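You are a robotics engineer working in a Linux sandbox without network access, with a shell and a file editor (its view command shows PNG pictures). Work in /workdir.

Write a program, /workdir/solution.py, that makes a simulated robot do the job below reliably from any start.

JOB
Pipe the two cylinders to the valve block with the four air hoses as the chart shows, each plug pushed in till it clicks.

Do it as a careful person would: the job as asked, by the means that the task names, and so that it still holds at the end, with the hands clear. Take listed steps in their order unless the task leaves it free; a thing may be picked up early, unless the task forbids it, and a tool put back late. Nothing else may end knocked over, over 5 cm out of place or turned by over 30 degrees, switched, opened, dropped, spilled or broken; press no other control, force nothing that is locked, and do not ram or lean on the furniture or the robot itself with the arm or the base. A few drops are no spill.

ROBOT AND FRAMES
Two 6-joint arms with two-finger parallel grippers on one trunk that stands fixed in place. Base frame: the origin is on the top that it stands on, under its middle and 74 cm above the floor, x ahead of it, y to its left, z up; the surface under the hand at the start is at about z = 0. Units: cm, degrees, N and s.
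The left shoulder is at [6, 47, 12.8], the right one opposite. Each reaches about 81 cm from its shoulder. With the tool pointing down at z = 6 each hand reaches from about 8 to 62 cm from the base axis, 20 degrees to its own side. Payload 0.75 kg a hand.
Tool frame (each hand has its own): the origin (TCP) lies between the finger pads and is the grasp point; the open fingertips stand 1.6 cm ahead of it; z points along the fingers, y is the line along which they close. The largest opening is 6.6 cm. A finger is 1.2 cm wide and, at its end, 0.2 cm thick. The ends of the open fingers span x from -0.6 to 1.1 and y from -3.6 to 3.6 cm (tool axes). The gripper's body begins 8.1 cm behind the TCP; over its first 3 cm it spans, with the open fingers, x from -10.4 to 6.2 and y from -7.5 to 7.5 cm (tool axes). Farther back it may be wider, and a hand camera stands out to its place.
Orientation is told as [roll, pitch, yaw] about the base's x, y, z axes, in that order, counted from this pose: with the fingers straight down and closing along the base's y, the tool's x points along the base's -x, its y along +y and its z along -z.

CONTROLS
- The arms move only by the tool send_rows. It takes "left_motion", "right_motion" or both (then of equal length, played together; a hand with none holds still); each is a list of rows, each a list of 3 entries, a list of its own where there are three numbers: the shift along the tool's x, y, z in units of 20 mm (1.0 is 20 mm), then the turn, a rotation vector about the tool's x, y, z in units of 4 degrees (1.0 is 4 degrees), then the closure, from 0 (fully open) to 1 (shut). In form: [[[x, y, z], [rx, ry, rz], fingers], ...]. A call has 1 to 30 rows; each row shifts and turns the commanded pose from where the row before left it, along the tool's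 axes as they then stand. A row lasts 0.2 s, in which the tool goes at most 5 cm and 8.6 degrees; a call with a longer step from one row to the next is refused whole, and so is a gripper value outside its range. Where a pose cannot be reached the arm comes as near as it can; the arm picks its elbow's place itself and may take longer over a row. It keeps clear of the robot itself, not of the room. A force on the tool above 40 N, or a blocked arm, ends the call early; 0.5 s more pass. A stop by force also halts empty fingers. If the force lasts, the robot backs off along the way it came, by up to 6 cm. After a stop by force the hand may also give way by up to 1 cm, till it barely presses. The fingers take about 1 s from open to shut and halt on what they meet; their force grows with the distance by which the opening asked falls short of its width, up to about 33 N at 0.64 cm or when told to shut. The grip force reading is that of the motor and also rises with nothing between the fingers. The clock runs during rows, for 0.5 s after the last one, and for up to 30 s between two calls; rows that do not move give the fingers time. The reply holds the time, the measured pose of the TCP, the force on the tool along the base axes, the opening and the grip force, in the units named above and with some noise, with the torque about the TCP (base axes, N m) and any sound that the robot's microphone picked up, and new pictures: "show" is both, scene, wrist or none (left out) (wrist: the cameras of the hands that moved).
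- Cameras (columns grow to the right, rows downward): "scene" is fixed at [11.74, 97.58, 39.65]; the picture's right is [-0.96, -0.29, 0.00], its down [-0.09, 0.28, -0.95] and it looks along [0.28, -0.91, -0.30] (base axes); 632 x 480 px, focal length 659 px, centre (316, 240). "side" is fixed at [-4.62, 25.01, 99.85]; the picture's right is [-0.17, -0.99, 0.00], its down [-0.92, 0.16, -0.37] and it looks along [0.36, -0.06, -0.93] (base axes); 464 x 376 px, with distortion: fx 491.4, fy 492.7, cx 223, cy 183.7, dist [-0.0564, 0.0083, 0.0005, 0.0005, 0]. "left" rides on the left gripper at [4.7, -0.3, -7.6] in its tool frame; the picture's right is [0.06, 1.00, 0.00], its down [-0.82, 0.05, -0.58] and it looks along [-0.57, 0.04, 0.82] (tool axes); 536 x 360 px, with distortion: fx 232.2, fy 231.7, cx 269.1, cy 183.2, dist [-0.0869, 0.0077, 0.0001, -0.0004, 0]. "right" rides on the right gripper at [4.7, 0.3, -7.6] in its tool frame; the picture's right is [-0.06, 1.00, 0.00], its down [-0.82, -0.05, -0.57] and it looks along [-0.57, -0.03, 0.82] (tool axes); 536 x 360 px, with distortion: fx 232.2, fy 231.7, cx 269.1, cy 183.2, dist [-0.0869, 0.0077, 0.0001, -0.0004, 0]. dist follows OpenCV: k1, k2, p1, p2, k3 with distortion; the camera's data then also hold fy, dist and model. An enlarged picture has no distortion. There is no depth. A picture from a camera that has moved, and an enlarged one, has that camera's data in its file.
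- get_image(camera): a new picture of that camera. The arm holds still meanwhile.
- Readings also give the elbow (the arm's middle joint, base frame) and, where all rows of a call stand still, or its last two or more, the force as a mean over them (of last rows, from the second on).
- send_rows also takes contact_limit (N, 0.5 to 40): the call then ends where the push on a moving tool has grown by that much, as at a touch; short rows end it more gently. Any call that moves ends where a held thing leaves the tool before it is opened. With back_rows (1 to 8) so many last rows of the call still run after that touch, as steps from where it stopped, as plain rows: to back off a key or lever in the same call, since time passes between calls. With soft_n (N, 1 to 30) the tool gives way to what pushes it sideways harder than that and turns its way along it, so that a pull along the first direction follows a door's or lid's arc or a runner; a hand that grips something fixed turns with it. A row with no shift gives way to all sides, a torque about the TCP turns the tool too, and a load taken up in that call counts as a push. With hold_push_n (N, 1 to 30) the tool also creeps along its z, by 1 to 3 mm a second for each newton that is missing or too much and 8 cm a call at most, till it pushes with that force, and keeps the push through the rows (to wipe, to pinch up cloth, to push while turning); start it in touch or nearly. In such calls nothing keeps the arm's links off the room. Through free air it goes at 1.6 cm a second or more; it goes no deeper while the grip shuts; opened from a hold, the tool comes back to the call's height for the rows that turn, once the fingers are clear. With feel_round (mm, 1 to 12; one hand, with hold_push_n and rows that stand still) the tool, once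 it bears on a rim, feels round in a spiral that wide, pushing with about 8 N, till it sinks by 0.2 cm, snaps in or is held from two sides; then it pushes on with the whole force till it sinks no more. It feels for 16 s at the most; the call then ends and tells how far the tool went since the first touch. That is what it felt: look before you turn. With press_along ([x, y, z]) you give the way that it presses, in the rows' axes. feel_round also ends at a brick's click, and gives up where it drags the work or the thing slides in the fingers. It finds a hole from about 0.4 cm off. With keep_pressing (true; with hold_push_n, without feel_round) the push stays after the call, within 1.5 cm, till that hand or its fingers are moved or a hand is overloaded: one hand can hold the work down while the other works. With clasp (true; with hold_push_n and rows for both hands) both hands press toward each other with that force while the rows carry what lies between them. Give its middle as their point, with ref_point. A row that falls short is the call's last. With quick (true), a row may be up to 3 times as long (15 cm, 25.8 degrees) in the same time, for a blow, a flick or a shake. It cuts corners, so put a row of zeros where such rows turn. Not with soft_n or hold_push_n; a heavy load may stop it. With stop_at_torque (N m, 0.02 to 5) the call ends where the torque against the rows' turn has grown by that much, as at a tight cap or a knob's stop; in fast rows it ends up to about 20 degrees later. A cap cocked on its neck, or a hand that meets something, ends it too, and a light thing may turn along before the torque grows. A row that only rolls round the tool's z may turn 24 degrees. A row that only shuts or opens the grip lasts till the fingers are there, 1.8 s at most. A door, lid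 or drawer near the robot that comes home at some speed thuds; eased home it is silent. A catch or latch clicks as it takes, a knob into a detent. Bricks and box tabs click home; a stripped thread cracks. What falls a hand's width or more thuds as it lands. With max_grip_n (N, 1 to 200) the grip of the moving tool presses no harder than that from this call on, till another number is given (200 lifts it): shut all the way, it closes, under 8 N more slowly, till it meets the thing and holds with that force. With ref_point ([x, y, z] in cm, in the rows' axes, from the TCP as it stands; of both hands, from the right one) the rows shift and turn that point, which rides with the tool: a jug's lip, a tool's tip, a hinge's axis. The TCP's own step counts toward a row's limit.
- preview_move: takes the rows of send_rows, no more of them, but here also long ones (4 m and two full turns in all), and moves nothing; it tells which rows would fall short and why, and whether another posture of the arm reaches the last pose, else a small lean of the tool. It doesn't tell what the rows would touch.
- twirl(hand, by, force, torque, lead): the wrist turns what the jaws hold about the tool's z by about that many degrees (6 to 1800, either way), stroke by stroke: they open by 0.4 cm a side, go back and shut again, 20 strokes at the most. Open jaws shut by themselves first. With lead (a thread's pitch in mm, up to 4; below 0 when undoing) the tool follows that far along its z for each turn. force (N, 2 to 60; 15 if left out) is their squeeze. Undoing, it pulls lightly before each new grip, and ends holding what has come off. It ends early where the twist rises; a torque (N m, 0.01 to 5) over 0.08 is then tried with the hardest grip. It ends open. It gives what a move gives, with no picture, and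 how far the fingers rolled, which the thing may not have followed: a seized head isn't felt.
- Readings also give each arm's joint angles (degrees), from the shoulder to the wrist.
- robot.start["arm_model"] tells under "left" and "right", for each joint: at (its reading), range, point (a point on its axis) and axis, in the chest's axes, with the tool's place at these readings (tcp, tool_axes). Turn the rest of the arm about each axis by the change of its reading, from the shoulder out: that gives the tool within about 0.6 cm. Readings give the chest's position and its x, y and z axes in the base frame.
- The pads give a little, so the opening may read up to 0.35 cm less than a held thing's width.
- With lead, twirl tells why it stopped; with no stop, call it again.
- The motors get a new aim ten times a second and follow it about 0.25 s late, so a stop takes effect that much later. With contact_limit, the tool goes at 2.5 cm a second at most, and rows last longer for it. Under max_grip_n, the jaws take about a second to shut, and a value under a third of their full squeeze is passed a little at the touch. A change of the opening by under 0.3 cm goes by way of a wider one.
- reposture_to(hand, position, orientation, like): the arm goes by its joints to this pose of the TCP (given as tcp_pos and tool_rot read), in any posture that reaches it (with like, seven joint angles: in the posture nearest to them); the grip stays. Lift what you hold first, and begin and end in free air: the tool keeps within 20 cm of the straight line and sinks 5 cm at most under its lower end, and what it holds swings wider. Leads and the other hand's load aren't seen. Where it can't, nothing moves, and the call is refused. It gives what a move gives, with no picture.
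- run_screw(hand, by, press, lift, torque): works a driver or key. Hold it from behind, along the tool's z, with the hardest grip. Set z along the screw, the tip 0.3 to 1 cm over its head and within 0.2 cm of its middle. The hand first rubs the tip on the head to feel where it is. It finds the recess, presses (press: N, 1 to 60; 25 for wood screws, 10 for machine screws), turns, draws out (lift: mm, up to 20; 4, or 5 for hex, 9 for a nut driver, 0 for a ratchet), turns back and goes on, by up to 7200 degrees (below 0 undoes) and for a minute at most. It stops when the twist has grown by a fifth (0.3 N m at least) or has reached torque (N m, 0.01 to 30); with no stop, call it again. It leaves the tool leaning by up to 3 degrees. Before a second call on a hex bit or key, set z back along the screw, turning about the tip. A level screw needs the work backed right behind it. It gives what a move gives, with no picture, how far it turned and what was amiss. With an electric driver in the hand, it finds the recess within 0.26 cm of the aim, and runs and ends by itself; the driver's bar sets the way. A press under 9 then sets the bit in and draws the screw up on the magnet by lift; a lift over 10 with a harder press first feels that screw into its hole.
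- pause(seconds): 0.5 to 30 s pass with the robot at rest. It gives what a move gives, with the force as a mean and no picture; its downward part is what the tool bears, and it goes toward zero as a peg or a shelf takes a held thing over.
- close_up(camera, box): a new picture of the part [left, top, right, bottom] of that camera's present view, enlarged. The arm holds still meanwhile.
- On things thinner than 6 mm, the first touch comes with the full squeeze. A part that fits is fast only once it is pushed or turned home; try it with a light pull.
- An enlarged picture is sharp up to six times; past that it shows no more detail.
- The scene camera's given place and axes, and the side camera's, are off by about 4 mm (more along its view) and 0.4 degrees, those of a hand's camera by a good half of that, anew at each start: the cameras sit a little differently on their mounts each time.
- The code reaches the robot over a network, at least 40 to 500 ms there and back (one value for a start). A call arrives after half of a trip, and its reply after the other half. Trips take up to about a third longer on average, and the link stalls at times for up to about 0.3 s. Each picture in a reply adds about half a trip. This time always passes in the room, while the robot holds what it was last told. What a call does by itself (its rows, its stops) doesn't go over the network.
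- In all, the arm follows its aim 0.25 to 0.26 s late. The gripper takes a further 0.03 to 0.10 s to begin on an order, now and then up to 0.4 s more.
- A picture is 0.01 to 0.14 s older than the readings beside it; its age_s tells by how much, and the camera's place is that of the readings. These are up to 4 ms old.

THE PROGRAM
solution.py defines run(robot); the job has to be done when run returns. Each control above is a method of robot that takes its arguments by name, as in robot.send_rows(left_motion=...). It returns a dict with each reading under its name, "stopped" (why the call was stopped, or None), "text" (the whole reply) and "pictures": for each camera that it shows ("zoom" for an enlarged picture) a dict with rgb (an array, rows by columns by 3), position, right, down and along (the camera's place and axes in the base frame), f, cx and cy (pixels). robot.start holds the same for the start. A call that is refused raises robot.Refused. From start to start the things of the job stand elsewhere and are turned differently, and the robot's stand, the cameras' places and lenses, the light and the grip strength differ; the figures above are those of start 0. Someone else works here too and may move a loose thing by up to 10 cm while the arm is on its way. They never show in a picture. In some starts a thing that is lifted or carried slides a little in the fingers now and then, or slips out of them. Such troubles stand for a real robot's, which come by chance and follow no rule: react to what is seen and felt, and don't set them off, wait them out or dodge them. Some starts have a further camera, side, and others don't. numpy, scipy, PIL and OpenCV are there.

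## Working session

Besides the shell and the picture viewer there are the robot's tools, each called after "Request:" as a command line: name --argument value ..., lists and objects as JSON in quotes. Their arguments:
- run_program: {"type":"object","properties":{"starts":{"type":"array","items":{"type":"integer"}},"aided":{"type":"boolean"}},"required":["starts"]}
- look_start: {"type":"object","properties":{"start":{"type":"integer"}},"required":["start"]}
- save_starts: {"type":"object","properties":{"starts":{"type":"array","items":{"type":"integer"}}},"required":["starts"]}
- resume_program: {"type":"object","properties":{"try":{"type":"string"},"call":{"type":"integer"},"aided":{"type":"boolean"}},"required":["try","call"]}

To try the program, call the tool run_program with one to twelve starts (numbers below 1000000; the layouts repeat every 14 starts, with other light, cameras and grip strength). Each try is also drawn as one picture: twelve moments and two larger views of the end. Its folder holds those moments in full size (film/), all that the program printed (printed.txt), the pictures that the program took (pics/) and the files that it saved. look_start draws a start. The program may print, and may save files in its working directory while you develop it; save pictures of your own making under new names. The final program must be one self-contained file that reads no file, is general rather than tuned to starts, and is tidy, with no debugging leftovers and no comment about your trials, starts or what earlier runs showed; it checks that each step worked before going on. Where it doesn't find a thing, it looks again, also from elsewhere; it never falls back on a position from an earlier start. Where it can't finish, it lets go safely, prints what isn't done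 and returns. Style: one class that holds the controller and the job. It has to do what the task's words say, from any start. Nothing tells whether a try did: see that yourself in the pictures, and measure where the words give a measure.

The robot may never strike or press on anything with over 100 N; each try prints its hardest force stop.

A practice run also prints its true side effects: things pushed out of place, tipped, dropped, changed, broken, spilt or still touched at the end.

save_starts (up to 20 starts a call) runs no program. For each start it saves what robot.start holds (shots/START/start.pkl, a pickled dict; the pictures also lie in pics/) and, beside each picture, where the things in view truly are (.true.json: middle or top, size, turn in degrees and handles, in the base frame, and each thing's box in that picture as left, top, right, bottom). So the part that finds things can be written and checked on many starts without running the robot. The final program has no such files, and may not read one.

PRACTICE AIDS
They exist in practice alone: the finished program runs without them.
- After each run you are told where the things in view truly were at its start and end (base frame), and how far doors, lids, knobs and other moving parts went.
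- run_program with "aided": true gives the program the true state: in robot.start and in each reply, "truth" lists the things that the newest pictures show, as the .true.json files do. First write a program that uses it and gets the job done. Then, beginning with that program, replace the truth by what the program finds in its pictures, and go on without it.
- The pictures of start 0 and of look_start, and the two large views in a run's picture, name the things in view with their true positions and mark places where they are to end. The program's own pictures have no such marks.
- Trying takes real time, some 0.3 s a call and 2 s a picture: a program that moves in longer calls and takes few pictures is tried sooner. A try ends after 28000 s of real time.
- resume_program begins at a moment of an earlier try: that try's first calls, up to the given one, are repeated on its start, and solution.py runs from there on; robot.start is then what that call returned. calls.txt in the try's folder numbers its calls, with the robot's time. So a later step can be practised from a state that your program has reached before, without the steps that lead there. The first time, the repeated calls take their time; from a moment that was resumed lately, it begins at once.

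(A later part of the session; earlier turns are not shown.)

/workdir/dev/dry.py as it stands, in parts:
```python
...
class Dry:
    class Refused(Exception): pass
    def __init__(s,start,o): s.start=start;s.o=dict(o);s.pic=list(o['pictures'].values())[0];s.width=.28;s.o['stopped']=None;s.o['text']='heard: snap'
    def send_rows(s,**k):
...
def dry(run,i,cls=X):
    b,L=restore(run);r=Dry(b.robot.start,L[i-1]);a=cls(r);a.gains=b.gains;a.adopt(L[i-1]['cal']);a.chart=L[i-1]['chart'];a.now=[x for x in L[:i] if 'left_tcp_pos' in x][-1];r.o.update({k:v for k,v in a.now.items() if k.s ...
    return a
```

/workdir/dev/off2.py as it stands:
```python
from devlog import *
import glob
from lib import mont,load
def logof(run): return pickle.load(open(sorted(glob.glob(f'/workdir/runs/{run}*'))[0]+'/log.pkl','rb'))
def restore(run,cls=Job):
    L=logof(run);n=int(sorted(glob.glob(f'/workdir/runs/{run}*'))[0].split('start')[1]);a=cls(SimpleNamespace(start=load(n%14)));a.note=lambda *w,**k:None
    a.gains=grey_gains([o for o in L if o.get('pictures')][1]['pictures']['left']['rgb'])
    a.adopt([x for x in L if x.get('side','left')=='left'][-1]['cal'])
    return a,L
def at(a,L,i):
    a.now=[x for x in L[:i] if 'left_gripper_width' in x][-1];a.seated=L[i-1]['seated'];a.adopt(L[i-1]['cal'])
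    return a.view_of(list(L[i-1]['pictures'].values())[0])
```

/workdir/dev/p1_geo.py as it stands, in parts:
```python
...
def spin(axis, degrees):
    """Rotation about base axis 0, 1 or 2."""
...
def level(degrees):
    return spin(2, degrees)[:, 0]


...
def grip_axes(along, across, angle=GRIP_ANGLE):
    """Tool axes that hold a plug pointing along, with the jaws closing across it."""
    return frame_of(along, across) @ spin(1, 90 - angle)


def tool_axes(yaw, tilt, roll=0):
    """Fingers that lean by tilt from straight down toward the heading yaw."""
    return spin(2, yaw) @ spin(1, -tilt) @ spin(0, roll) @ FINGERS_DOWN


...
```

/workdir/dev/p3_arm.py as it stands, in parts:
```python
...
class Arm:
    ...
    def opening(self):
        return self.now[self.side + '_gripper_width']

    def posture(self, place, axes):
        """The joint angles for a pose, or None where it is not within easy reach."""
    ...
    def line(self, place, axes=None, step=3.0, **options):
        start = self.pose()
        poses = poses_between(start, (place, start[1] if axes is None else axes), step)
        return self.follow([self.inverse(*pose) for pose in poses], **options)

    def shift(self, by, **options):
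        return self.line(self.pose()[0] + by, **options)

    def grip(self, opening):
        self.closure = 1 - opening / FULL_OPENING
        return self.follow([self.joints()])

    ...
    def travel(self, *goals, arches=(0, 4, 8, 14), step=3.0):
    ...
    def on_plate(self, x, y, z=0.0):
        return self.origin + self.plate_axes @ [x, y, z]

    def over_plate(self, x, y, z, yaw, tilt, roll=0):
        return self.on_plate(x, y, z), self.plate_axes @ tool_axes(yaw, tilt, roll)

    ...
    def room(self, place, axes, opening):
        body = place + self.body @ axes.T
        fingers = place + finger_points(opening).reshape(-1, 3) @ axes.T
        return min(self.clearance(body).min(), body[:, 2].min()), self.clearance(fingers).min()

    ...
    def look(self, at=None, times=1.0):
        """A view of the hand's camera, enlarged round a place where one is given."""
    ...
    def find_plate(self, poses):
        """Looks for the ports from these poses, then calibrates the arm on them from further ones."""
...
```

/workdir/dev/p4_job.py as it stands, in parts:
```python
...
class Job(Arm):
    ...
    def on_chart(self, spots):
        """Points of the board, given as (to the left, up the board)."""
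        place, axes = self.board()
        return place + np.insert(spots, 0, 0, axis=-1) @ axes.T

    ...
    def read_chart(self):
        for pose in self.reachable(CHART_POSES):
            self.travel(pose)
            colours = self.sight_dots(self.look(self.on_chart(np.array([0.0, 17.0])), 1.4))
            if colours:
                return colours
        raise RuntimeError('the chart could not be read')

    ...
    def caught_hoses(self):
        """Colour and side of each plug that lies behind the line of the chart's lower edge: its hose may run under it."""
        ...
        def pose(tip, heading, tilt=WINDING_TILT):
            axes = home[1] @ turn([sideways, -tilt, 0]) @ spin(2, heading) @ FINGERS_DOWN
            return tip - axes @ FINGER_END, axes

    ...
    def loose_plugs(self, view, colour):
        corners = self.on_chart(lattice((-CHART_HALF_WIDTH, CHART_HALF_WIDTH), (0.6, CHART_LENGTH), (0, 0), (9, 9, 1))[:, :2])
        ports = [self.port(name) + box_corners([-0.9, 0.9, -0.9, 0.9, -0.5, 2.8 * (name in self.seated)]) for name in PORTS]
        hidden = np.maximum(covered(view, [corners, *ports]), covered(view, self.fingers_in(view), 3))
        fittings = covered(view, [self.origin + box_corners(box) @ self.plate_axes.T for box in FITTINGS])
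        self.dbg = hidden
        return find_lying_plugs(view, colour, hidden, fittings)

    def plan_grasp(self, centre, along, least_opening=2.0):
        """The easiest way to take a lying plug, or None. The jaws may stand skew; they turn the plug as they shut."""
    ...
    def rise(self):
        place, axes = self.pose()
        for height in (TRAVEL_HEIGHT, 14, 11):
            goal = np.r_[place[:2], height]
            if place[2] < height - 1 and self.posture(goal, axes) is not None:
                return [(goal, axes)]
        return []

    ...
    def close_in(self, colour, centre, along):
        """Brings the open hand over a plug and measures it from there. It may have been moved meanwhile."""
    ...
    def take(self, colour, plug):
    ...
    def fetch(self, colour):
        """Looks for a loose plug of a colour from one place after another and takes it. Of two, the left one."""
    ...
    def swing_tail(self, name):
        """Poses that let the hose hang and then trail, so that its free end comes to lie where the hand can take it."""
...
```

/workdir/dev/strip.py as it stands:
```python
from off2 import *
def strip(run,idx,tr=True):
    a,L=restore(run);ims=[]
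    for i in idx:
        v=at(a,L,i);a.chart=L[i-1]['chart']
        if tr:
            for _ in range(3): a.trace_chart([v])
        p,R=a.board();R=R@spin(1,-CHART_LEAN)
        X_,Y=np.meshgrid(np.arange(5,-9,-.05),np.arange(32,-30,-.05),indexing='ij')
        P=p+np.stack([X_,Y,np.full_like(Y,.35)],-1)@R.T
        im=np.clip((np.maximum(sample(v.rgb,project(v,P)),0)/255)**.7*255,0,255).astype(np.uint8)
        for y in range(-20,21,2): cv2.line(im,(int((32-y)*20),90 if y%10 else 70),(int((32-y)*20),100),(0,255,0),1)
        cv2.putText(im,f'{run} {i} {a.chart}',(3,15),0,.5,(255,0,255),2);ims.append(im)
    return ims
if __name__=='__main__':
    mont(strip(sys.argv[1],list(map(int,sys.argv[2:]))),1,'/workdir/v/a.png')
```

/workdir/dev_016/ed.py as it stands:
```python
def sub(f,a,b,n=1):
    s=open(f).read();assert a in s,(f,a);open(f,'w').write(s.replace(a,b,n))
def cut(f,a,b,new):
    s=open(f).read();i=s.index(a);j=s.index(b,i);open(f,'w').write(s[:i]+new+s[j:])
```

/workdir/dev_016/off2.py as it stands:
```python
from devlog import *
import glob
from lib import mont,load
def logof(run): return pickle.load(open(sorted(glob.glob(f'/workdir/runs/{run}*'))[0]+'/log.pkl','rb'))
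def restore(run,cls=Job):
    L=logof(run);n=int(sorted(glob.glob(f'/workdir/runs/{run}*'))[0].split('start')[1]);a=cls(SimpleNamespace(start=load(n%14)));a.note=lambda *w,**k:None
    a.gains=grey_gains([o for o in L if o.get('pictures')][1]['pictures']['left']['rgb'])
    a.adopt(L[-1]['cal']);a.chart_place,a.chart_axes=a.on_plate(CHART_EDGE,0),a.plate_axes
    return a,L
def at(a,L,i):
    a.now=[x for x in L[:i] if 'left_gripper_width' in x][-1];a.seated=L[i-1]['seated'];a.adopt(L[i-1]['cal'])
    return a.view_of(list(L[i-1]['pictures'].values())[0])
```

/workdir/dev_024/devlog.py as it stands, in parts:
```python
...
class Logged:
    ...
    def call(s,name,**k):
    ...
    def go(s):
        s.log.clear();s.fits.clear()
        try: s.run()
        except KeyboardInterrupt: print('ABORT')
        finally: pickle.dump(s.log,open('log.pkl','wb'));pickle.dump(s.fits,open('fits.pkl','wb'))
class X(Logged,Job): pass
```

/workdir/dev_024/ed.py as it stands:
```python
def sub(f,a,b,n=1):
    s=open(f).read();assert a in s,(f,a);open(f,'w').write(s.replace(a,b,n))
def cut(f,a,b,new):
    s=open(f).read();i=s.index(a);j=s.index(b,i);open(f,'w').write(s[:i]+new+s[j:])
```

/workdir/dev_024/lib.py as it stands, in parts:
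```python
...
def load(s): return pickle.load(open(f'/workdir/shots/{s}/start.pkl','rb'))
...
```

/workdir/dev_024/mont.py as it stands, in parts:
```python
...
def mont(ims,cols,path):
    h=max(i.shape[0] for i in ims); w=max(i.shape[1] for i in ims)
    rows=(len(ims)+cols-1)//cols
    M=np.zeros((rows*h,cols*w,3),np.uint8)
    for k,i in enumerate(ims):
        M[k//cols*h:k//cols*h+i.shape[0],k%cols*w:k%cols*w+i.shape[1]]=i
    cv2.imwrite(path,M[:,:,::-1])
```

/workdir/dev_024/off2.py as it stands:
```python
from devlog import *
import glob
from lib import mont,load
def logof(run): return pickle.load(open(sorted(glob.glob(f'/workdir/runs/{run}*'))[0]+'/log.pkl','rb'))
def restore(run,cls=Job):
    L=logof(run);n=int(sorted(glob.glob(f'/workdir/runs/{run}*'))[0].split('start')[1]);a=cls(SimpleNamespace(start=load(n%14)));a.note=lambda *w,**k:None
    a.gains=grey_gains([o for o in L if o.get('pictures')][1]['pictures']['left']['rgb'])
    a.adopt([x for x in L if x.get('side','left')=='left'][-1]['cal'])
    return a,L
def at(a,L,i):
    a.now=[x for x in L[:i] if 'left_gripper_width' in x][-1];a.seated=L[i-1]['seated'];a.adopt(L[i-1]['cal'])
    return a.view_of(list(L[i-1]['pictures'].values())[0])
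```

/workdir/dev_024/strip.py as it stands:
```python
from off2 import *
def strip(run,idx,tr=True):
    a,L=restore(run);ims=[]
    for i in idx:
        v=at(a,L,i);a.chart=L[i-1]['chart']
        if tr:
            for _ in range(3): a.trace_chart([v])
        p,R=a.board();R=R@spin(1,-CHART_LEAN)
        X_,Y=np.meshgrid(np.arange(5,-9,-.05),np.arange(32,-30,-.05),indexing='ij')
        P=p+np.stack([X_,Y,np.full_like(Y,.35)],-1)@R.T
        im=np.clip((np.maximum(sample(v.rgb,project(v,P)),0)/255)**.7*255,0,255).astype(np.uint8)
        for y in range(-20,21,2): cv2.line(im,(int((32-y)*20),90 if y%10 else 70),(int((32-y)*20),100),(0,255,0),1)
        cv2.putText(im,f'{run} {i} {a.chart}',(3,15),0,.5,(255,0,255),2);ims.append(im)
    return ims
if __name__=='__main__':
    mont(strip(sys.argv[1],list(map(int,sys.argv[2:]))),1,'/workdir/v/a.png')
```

```bash
cd /workdir/runs; for r in 028_start0 028_start11 028_start10 028_start4; do echo == $r; awk '/> traced/{t=$0} /> peel/{sub(/ *> traced/,"",t); printf "%s |%s\n", $0, t} /PIC free_hose/{printf "%s %s ", $1, substr($0,index($0,"[([") )} /roll</{printf "     roll z %s\n", $0}' $r/printed.txt | grep -v "roll z" | cut -c1-170; done; cd ../dev; python3 - <<'E'
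from strip import *
ims=[]
for r,i in (('028_start0',172),('028_start0',190),('028_start11',96),('028_start10',198),('028_start4',202),('028_start5',25)):
    ims+=strip(r,[i])
mont(ims,1,'/workdir/v/a.png')
E
```

```text
== 028_start0
23 23 PIC free_hose<prepare ('blue', array([19.9, 12.4,  0.6]), 90)       > peel [0.   5.38] [-1.13  2.36] -111 227 0 | [25.05 -0.2   0.1 ] 13.6
42 [([58.4, 15.1, 13.3], -89.0)]      > peel [0.   5.94] [-1.21  6.38] 161 319 0 | [25.2 -0.1  1.3] 14.7
61 [([57.4, 14.7, 13.3], -82.0)]      > peel [0.   8.74] [-1.2   9.08] 172 307 0 | [24.25 -1.65  7.6 ] 16.6
80 [([56.4, 17.5, 13.3], -86.0)]      > peel [0.   7.94] [-1.19  8.46] 160 322 0 | [23.2   1.85  3.8 ] 16.2
99 [([59.1, 17.4, 13.3], -87.0)]      > peel [ 0.   11.14] [-1.2  10.89] -165 290 0 | [26.1 -0.6  3.4] 6.5
117 [([57.2, 17.8, 13.3], -82.0)]      > peel [ 0.   10.74] [-1.2  11.18] 168 317 0 | [24.1  1.4  8.1] 16.5
136 [([58.8, 18.0, 13.3], -86.0)]      > peel [ 0.   11.06] [-1.2  10.95] -170 297 0 | [25.6  1.7  4.8] 8.8
154 [([57.6, 14.8, 13.3], -82.0)]      > peel [ 0.   13.54] [-1.2  13.68] -179 303 0 | [24.55 -1.65  7.8 ] 15.8
172 [([57.5, 17.7, 13.3], -86.0)]      > peel [ 0.   18.26] [-1.2  19.11] 329 162 0 | [24.7 -3.8  3.8] 13.8
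190 [([55.6, 20.8, 13.3], -88.0)]  
== 028_start11
23 23 PIC free_hose<prepare ('blue', array([19.7, 12.7,  0.6]), 90)       > peel [0.   9.38] [-1.18  7.15] -118 237 0 | [25.  -0.3  0.1] 11.1
40 [([57.3, 14.6, 13.3], -87.0)]      > peel [ 0.  10.5] [-1.2  11.13] 155 326 0 | [24.15 -1.    2.8 ] 14.3
59 [([58.5, 16.0, 13.3], -85.0)]      > peel [ 0.  11.3] [-1.21 11.73] 165 319 0 | [25.4   0.05  5.2 ] 8.6
78 [([58.3, 15.8, 13.3], -84.0)]      > peel [ 0.   12.26] [-1.21 12.3 ] -176 300 0 | [25.2 -0.3  5.7] 14.1
96 [([58.0, 14.8, 13.3], -84.0)]  
== 028_start10
23 23 PIC free_hose<prepare ('blue', array([19.6, 10.8,  0.6]), 90)       > peel [0.   7.22] [-1.17  5.61] -126 252 0 | [25.05 -0.35  0.2 ] 13.2
41 [([61.8, 15.0, 13.3], -88.0)]      > peel [0.   9.06] [-1.2   9.26] 173 315 0 | [23.65 -0.55  2.4 ] 15.2
60 [([61.9, 16.6, 13.3], -89.0)]      > peel [0.  8.9] [-1.19  9.63] 330 161 0 | [23.75  1.15  1.6 ] 13.9
78 [([61.2, 15.1, 13.3], -84.0)]      > peel [ 0.   13.62] [-1.19 13.93] 171 321 0 | [23.05 -0.85  5.6 ] 14.6
93 [([61.2, 15.1, 13.3], -84.0)]      > peel [ 0.   13.38] [-1.2  13.65] 173 318 0 | [23.05 -0.85  5.6 ] 17.0
108 [([61.2, 15.1, 13.3], -84.0)]      > peel [ 0.  13.3] [-1.2  13.61] 171 320 0 | [23.05 -0.8   5.5 ] 16.7
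123 [([61.2, 15.1, 13.3], -84.0)]      > peel [ 0.  13.3] [-1.2  13.55] 174 317 0 | [23.05 -0.85  5.5 ] 16.7
138 [([61.2, 15.1, 13.3], -84.0)]      > peel [ 0.   13.38] [-1.2  13.59] 175 316 0 | [23.1  -0.85  5.5 ] 16.6
153 [([61.2, 15.1, 13.3], -84.0)]      > peel [ 0.   13.46] [-1.19 13.66] 176 315 0 | [23.1 -0.9  5.6] 16.7
168 [([61.2, 15.1, 13.3], -85.0)]      > peel [ 0.  13.3] [-1.2  13.59] 172 319 0 | [23.1  -0.85  5.5 ] 16.7
183 [([61.2, 15.1, 13.3], -85.0)]      > peel [ 0.   13.38] [-1.2  13.63] 174 317 0 | [23.1  -0.95  5.5 ] 16.3
198 [([61.2, 15.1, 13.3], -85.0)]      > peel [ 0.   13.14] [-1.2  13.36] 175 316 0 | [23.1 -0.8  5.5] 16.8
== 028_start4
23 23 PIC free_hose<prepare ('yellow', array([11.5, 12.7,  0.6]), 90)       > peel [0.   8.42] [-1.17  6.59] -123 242 0 | [24.95 -0.2   0.1 ] 14.4
41 [([56.9, 15.1, 13.3], -88.0)]      > peel [0.  9.3] [-1.19  9.91] 155 326 0 | [23.75 -0.45  2.3 ] 17.7
60 [([58.6, 17.3, 13.3], -85.0)]      > peel [ 0.  12.1] [-1.2  11.93] -168 292 0 | [25.65 -1.35  4.4 ] 7.6
78 [([57.6, 18.3, 13.3], -83.0)]      > peel [ 0.   16.34] [-1.19 16.91] 161 324 0 | [25.2 -3.7  6.9] 15.5
97 [([59.0, 21.9, 13.3], -87.0)]      > peel [ 0.  18.9] [-1.2  18.99] -181 316 0 | [26.2  -1.25  3.4 ] 10.7
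116 [([58.0, 22.9, 13.3], -84.0)]      > peel [ 0.   19.06] [-1.18 19.97] 328 171 0 | [25.5  1.   6.3] 15.4
134 [([57.2, 20.7, 13.3], -81.0)]      > peel [ 0.   17.86] [-1.2 18.1] 177 323 0 | [24.1   4.25  8.4 ] 19.7
149 [([57.2, 20.7, 13.3], -81.0)]      > peel [ 0.  18.1] [-1.2 18.3] -181 321 0 | [24.1  4.1  8.6] 15.5
163 [([57.2, 20.7, 13.3], -81.0)]      > peel [ 0.   17.94] [-1.2  18.09] -179 318 0 | [24.1  4.2  8.5] 16.7
176 [([57.2, 20.7, 13.3], -81.0)]      > peel [ 0.   17.86] [-1.2  17.98] -177 317 0 | [24.05  4.3   8.5 ] 15.4
189 [([57.2, 20.7, 13.3], -81.0)]      > peel [ 0.   17.78] [-1.2  17.95] -180 319 0 | [24.05  4.35  8.5 ] 13.6
202 [([57.2, 20.7, 13.3], -81.0)]      > peel [ 0.   18.02] [-1.2  18.14] -177 317 0 | [24.1  4.2  8.6] 17.9
```

View /workdir/v/a.png

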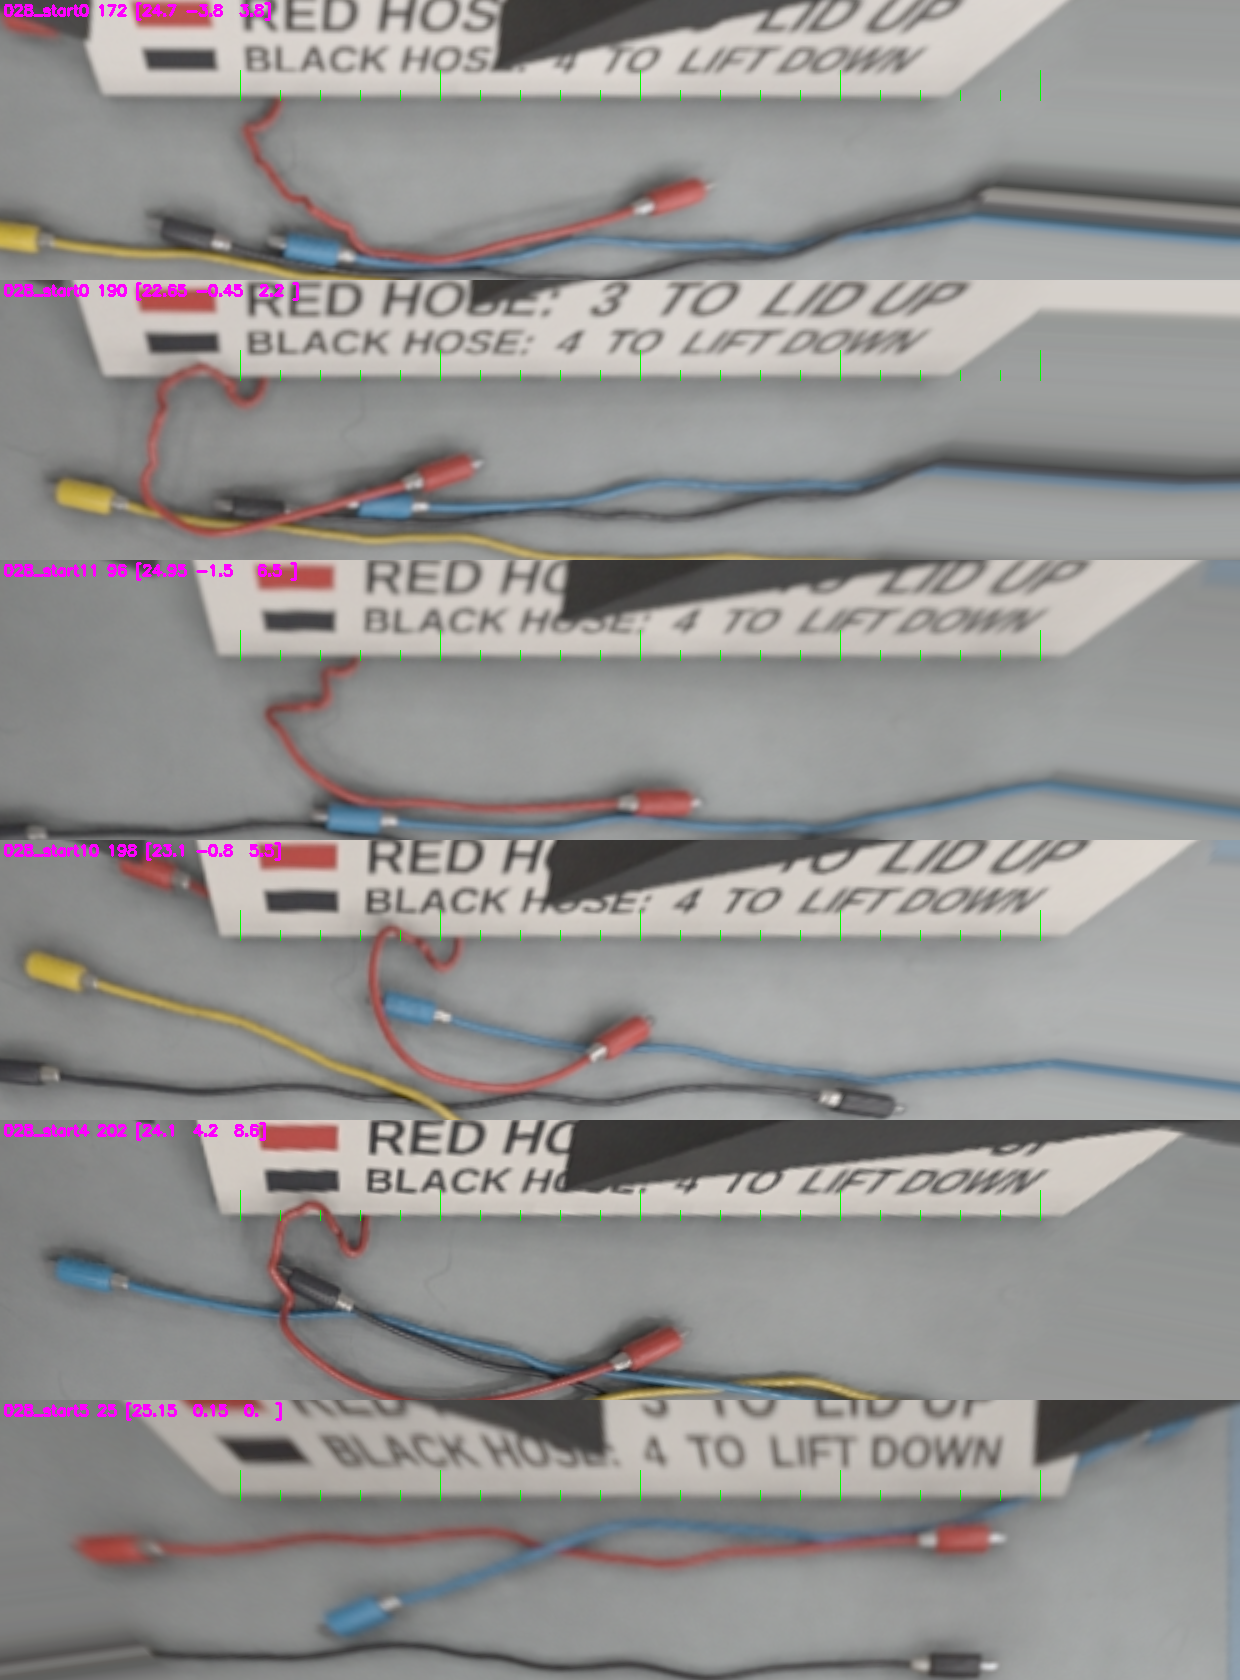

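```bash
cd /workdir/dev; python3 - <<'E'
from lib import *
import glob
ims=[]
L=pickle.load(open('/workdir/runs/019_start0/log.pkl','rb'))
for i,o in enumerate(L):
    for k,p in o.get('pictures',{}).items():
        if i>=15:
            im=np.clip((p['rgb']/255)**.6*255,0,255).astype(np.uint8);cv2.putText(im,f'{i+1} {k}',(3,15),0,.5,(255,0,255),2);ims.append(cv2.resize(im,(600,402)))
s=load(0)['pictures']['scene']['rgb'][270:450,30:298]
ims.append(cv2.resize(np.clip((s/255)**.6*255,0,255).astype(np.uint8),(600,402),interpolation=cv2.INTER_CUBIC))
mont(ims,3,'/workdir/v/a.png');print(len(ims))
E
cat /workdir/shots/0/pics/*scene*.true.json | python3 -c "
import json,sys
d=json.load(sys.stdin)
for t in (d if isinstance(d,list) else d.get('things',d)):
    if 'chart' in t['name'] or 'red' in t['name']: print(t)"
```

```text
9
{'name': 'red air hose', 'centre': [48.9, 21.5, 0.4], 'corners': [[46.5, 2.8, 0.6], [46.5, 2.8, 0.6], [51.5, 40.3, 0.7], [51.5, 40.3, 0.7]], 'top_z': 0.7, 'box': [141, 289, 290, 399]}
{'name': 'red hose plug', 'centre': [51.7, 42.2, 0.7], 'size': [1.3, 1.3, 4.4], 'yaw': -12.0, 'tilt': 89, 'foot_top_z': [-0.1, 1.4], 'box': [113, 396, 142, 419]}
{'name': 'red hose plug', 'centre': [46.3, 0.8, 0.6], 'size': [1.3, 1.3, 4.4], 'yaw': 175.0, 'tilt': 90, 'foot_top_z': [-0.1, 1.4], 'box': [287, 280, 301, 292]}
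{'name': 'air line chart', 'centre': [58.2, 15.1, 13.3], 'size': [42.0, 19.3, 26.5], 'yaw': -90.0, 'tilt': 0, 'foot_top_z': [0.0, 26.5], 'box': [44, 121, 294, 390]}
{'name': 'red fuse', 'centre': [25.8, -22.8, 1.9], 'size': [0.9, 2.9, 2.7], 'yaw': -90.0, 'tilt': 0, 'foot_top_z': [0.5, 3.2], 'box': [429, 241, 445, 255]}
```

View /workdir/v/a.png

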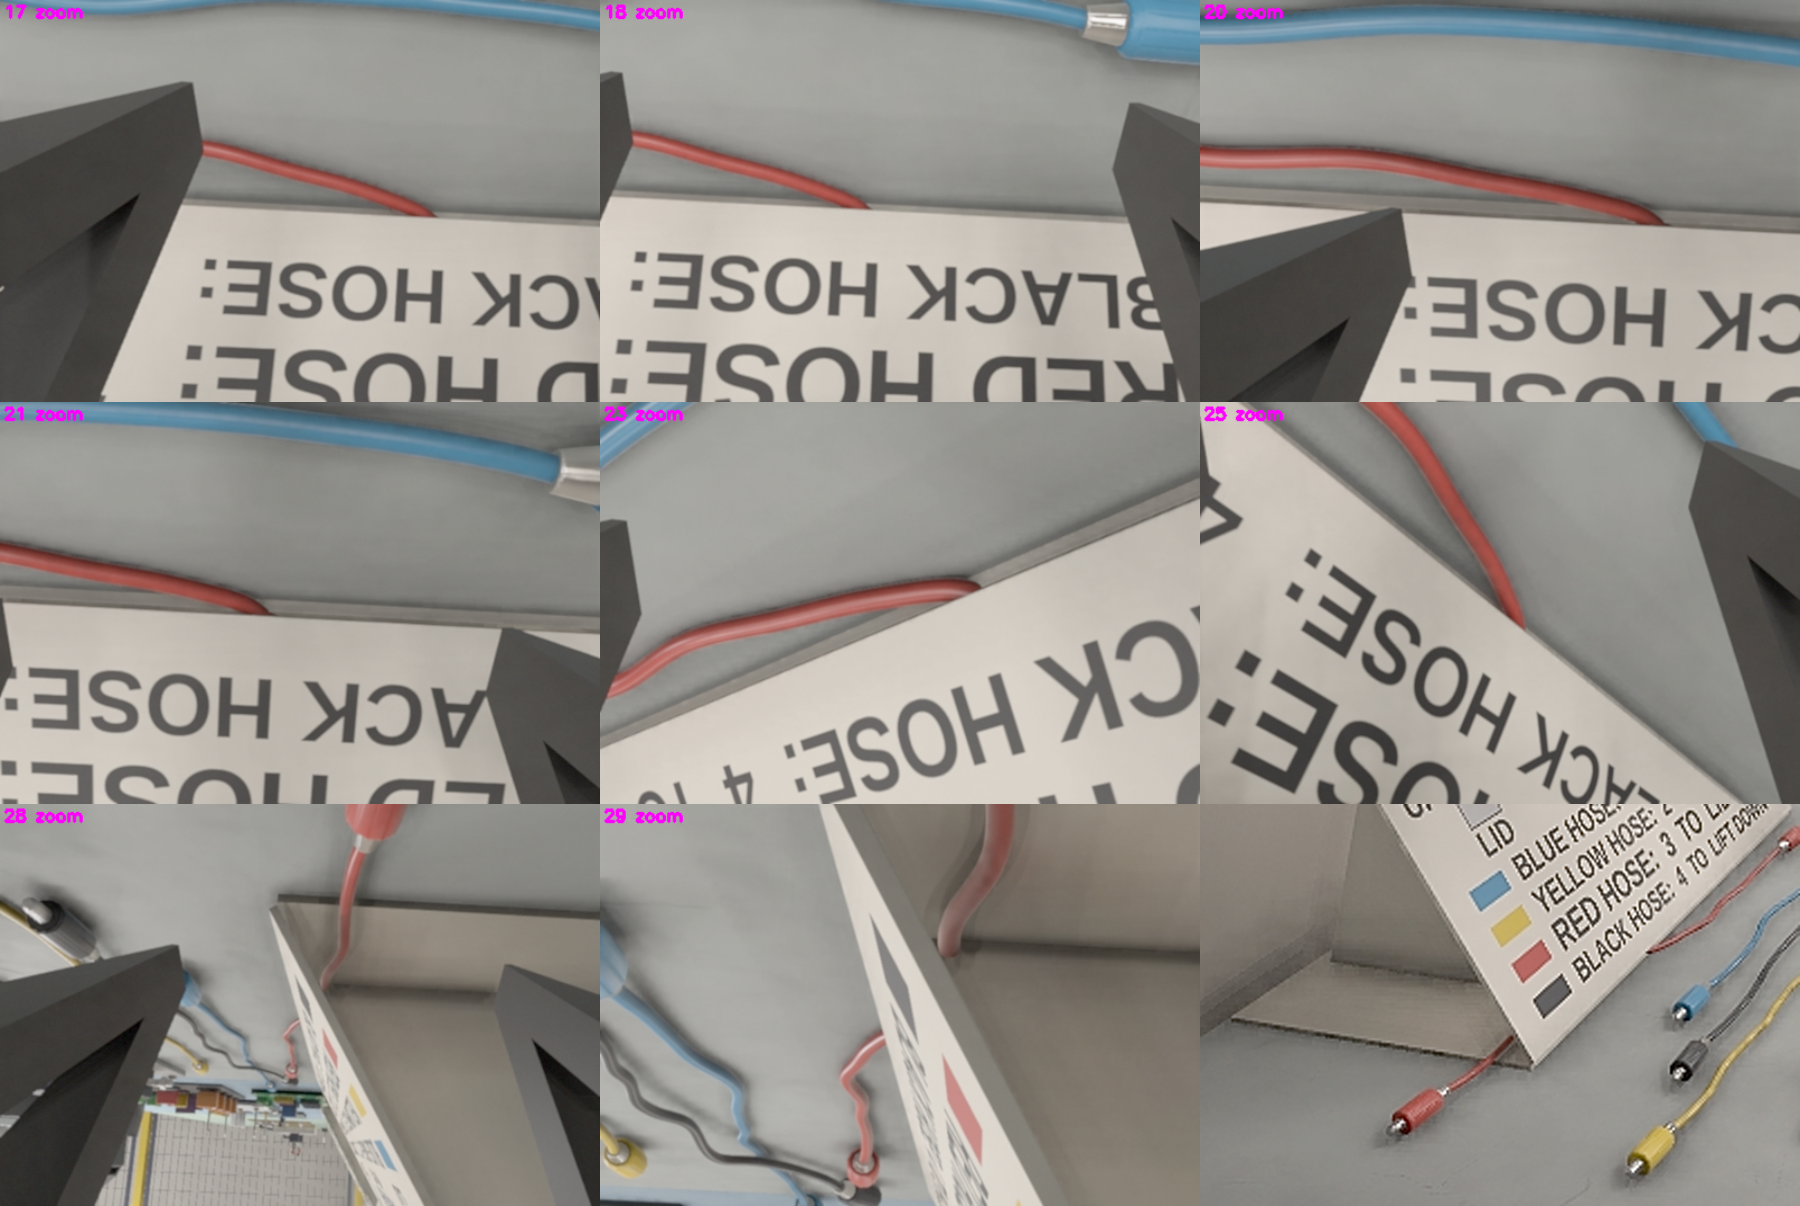

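```bash
cd /workdir; cp -r dev dev_028; cd dev; python3 - <<'E'
from ed import *
sub('devlog.py',"""        s.log.clear();s.fits.clear()
        try: s.run()
        except KeyboardInterrupt: print('ABORT')
        finally: pickle""","""        s.log.clear();s.fits.clear();out=sys.stdout;sys.stdout=open('trace.txt','w',buffering=1)
        try: s.run()
        except KeyboardInterrupt: print('ABORT')
        finally: sys.stdout=out;print(''.join([l[:150] for l in open('trace.txt') if any(w in l for w in('TROUBLE','DONE','ABORT','Not done'))][-6:]));pickle""")
E
cat > exp1.py <<'E'
from devlog import *
class E(X):
    MAXT=1
    def shot(s):
        r=s.call('get_image',camera='scene');print('      ',[(t['name'][:8],t['centre'],t['yaw']) for t in r.get('truth') or [] if t['name'] in(s.col+' hose plug','air line chart')])
    def run(s):
        h=type(s)(s.robot,'right');h.line(*RIGHT_REST)
        s.find_plate((np.array([x, y, 30.0]), FINGERS_DOWN) for x, y in ((22, 17), (28, 17), (17, 20), (24, 27), (26, 7), (34, 17)))
        s.wanted=s.read_chart()
        caught=s.caught_hoses();print(caught)
        if ('red',1) not in caught:
            s.col='blue';s.fetch('blue');s.shot();s.travel(*s.rise());s.shot()
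            for p in s.swing_tail('1'): s.travel(p);s.shot()
            return
        s.col='red'
        h.origin,h.plate_axes,h.chart=s.origin,s.plate_axes,s.chart
        s.travel(s.over_plate(14,4,27,0,0))
        c=[p for p in s.loose_plugs(s.look(),'red') if p[0]>.8 and p[2][1]<0]
        plug=s.close_in('red',*c[0][1:]);s.take('red',plug)
        p,R=s.pose();s.travel((s.on_plate(20,-2,9),s.plate_axes@spin(2,-60)@s.plate_axes.T@R),arches=(0,));s.shot()
        ax=s.plate_axes@tool_axes(20,55);t=s.on_chart(np.array([-17.,10]))
        h.closure=1.;h.travel((t-ax[:,2]*9+UP*5,ax),(t-ax[:,2]*6,ax),arches=(0,))
        for _ in range(2):
            h.call('send_rows',right_motion=[[[0,0,0],[0,0,0],1]]*12,hold_push_n=14,keep_pressing=True,press_along=(ax.T@s.plate_axes@[.8,-.05,-.6]).tolist())
        s.shot()
        ax=s.plate_axes@grip_axes(level(125),np.cross(level(125),UP))
        s.travel((s.on_plate(19,14,5),ax),arches=(0,));s.shot()
        for y in range(22,62,6):
            try: s.line(s.on_plate(20,y,4),s.plate_axes@grip_axes(level(100),np.cross(level(100),UP)),step=1.)
            except RuntimeError as e: print(e)
            s.shot()
            if s.opening()<.3: break
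        s.grip(3);s.shift(UP*8);s.travel(s.over_plate(17,24,22,0,0));s.look();h.shift(UP*4-h.pose()[1][:,2]*6);s.shot()
E
python3 - <<'E'
from dry import *
from exp1 import E
for run,i in(('028_start10',23),('028_start0',23)):
    s=dry(run,i,E);h=E(s.robot,'right');h.origin,h.plate_axes,h.chart=s.origin,s.plate_axes,s.chart
    ax=s.plate_axes@tool_axes(20,55);t=s.on_chart(np.array([-17.,10]))
    for p in (t-ax[:,2]*9+UP*5,t-ax[:,2]*6,t-ax[:,2]*1.6+[2,0,0]): print(h.posture(p,ax),h.room(p,ax,0))
    g=s.plan_grasp(s.on_plate(22.5,-15,.65),level(-88));print(g.cost)
    for p in [(s.on_plate(20,-2,9),s.plate_axes@spin(2,-60)@s.plate_axes.T@g.axes),(s.on_plate(19,14,5),s.plate_axes@grip_axes(level(125),np.cross(level(125),UP)))]+[(s.on_plate(20,y,4),s.plate_axes@grip_axes(level(100),np.cross(level(100),UP))) for y in (22,40,58)]: print(s.posture(*p),s.room(*p,1.2))
E
```

```text
[-48.71  30.06  70.69  41.64  34.97 -52.84] (15.722922188152786, 9.561115004914553)
[-47.45  38.34  69.46  48.57  29.11 -60.63] (10.88705070649247, 4.1202670212502115)
[-44.32  51.21  50.34  38.25  31.59 -47.77] (5.3687529341950935, -1.7967691322785286)
1.518
[27.97 50.94 39.37 25.54 95.6  59.4 ] (0.38409316727444653, 6.978165501353585)
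[ 27.39  47.23  55.29 -13.37 104.4  -26.83] (0.6758678114675736, 5.139784795117906)
[ 22.6   36.1   77.98 -24.74  84.23 -49.84] (2.1319798136162023, 4.496394368164571)
[  1.47  28.88  90.89 -31.22  70.35 -64.15] (4.987963233589688, 13.718195897994434)
[-20.33  33.47  82.73 -33.65  62.93 -83.89] (6.247818472546173, 31.71819589799444)
[-54.96  22.19  83.55  51.25  36.   -66.41] (15.763179621557004, 9.564314787016983)
[-53.31  30.49  83.43  60.93  30.13 -77.26] (10.943590528155793, 4.122212398646696)
[-49.42  40.78  70.09  54.42  28.72 -68.09] (5.3631187173865875, -1.7966503995690173)
1.518
[31.27 35.03 68.51 25.99 82.25 56.6 ] (0.42794287501288397, 7.0241181804152015)
[ 30.73  34.67  78.46 -11.47  94.69 -21.44] (0.7120449049697275, 5.163408888113672)
[ 25.72  25.79  96.27 -24.21  78.07 -44.03] (2.1486805538060136, 4.50921495195888)
[  1.5   18.66 108.27 -32.83  64.26 -60.07] (4.99278544400458, 13.78091532683834)
[-23.56  23.61 100.01 -36.45  55.21 -81.67] (6.247818472546173, 29.874717082248566)
```

```bash
cd /workdir/dev; sed -i 's/s.on_plate(20,-2,9)/s.on_plate(16,-2,9)/; s/s.on_plate(19,14,5)/s.on_plate(16,14,5)/' exp1.py; python3 -c "import exp1"
```

```text
(no output)
```

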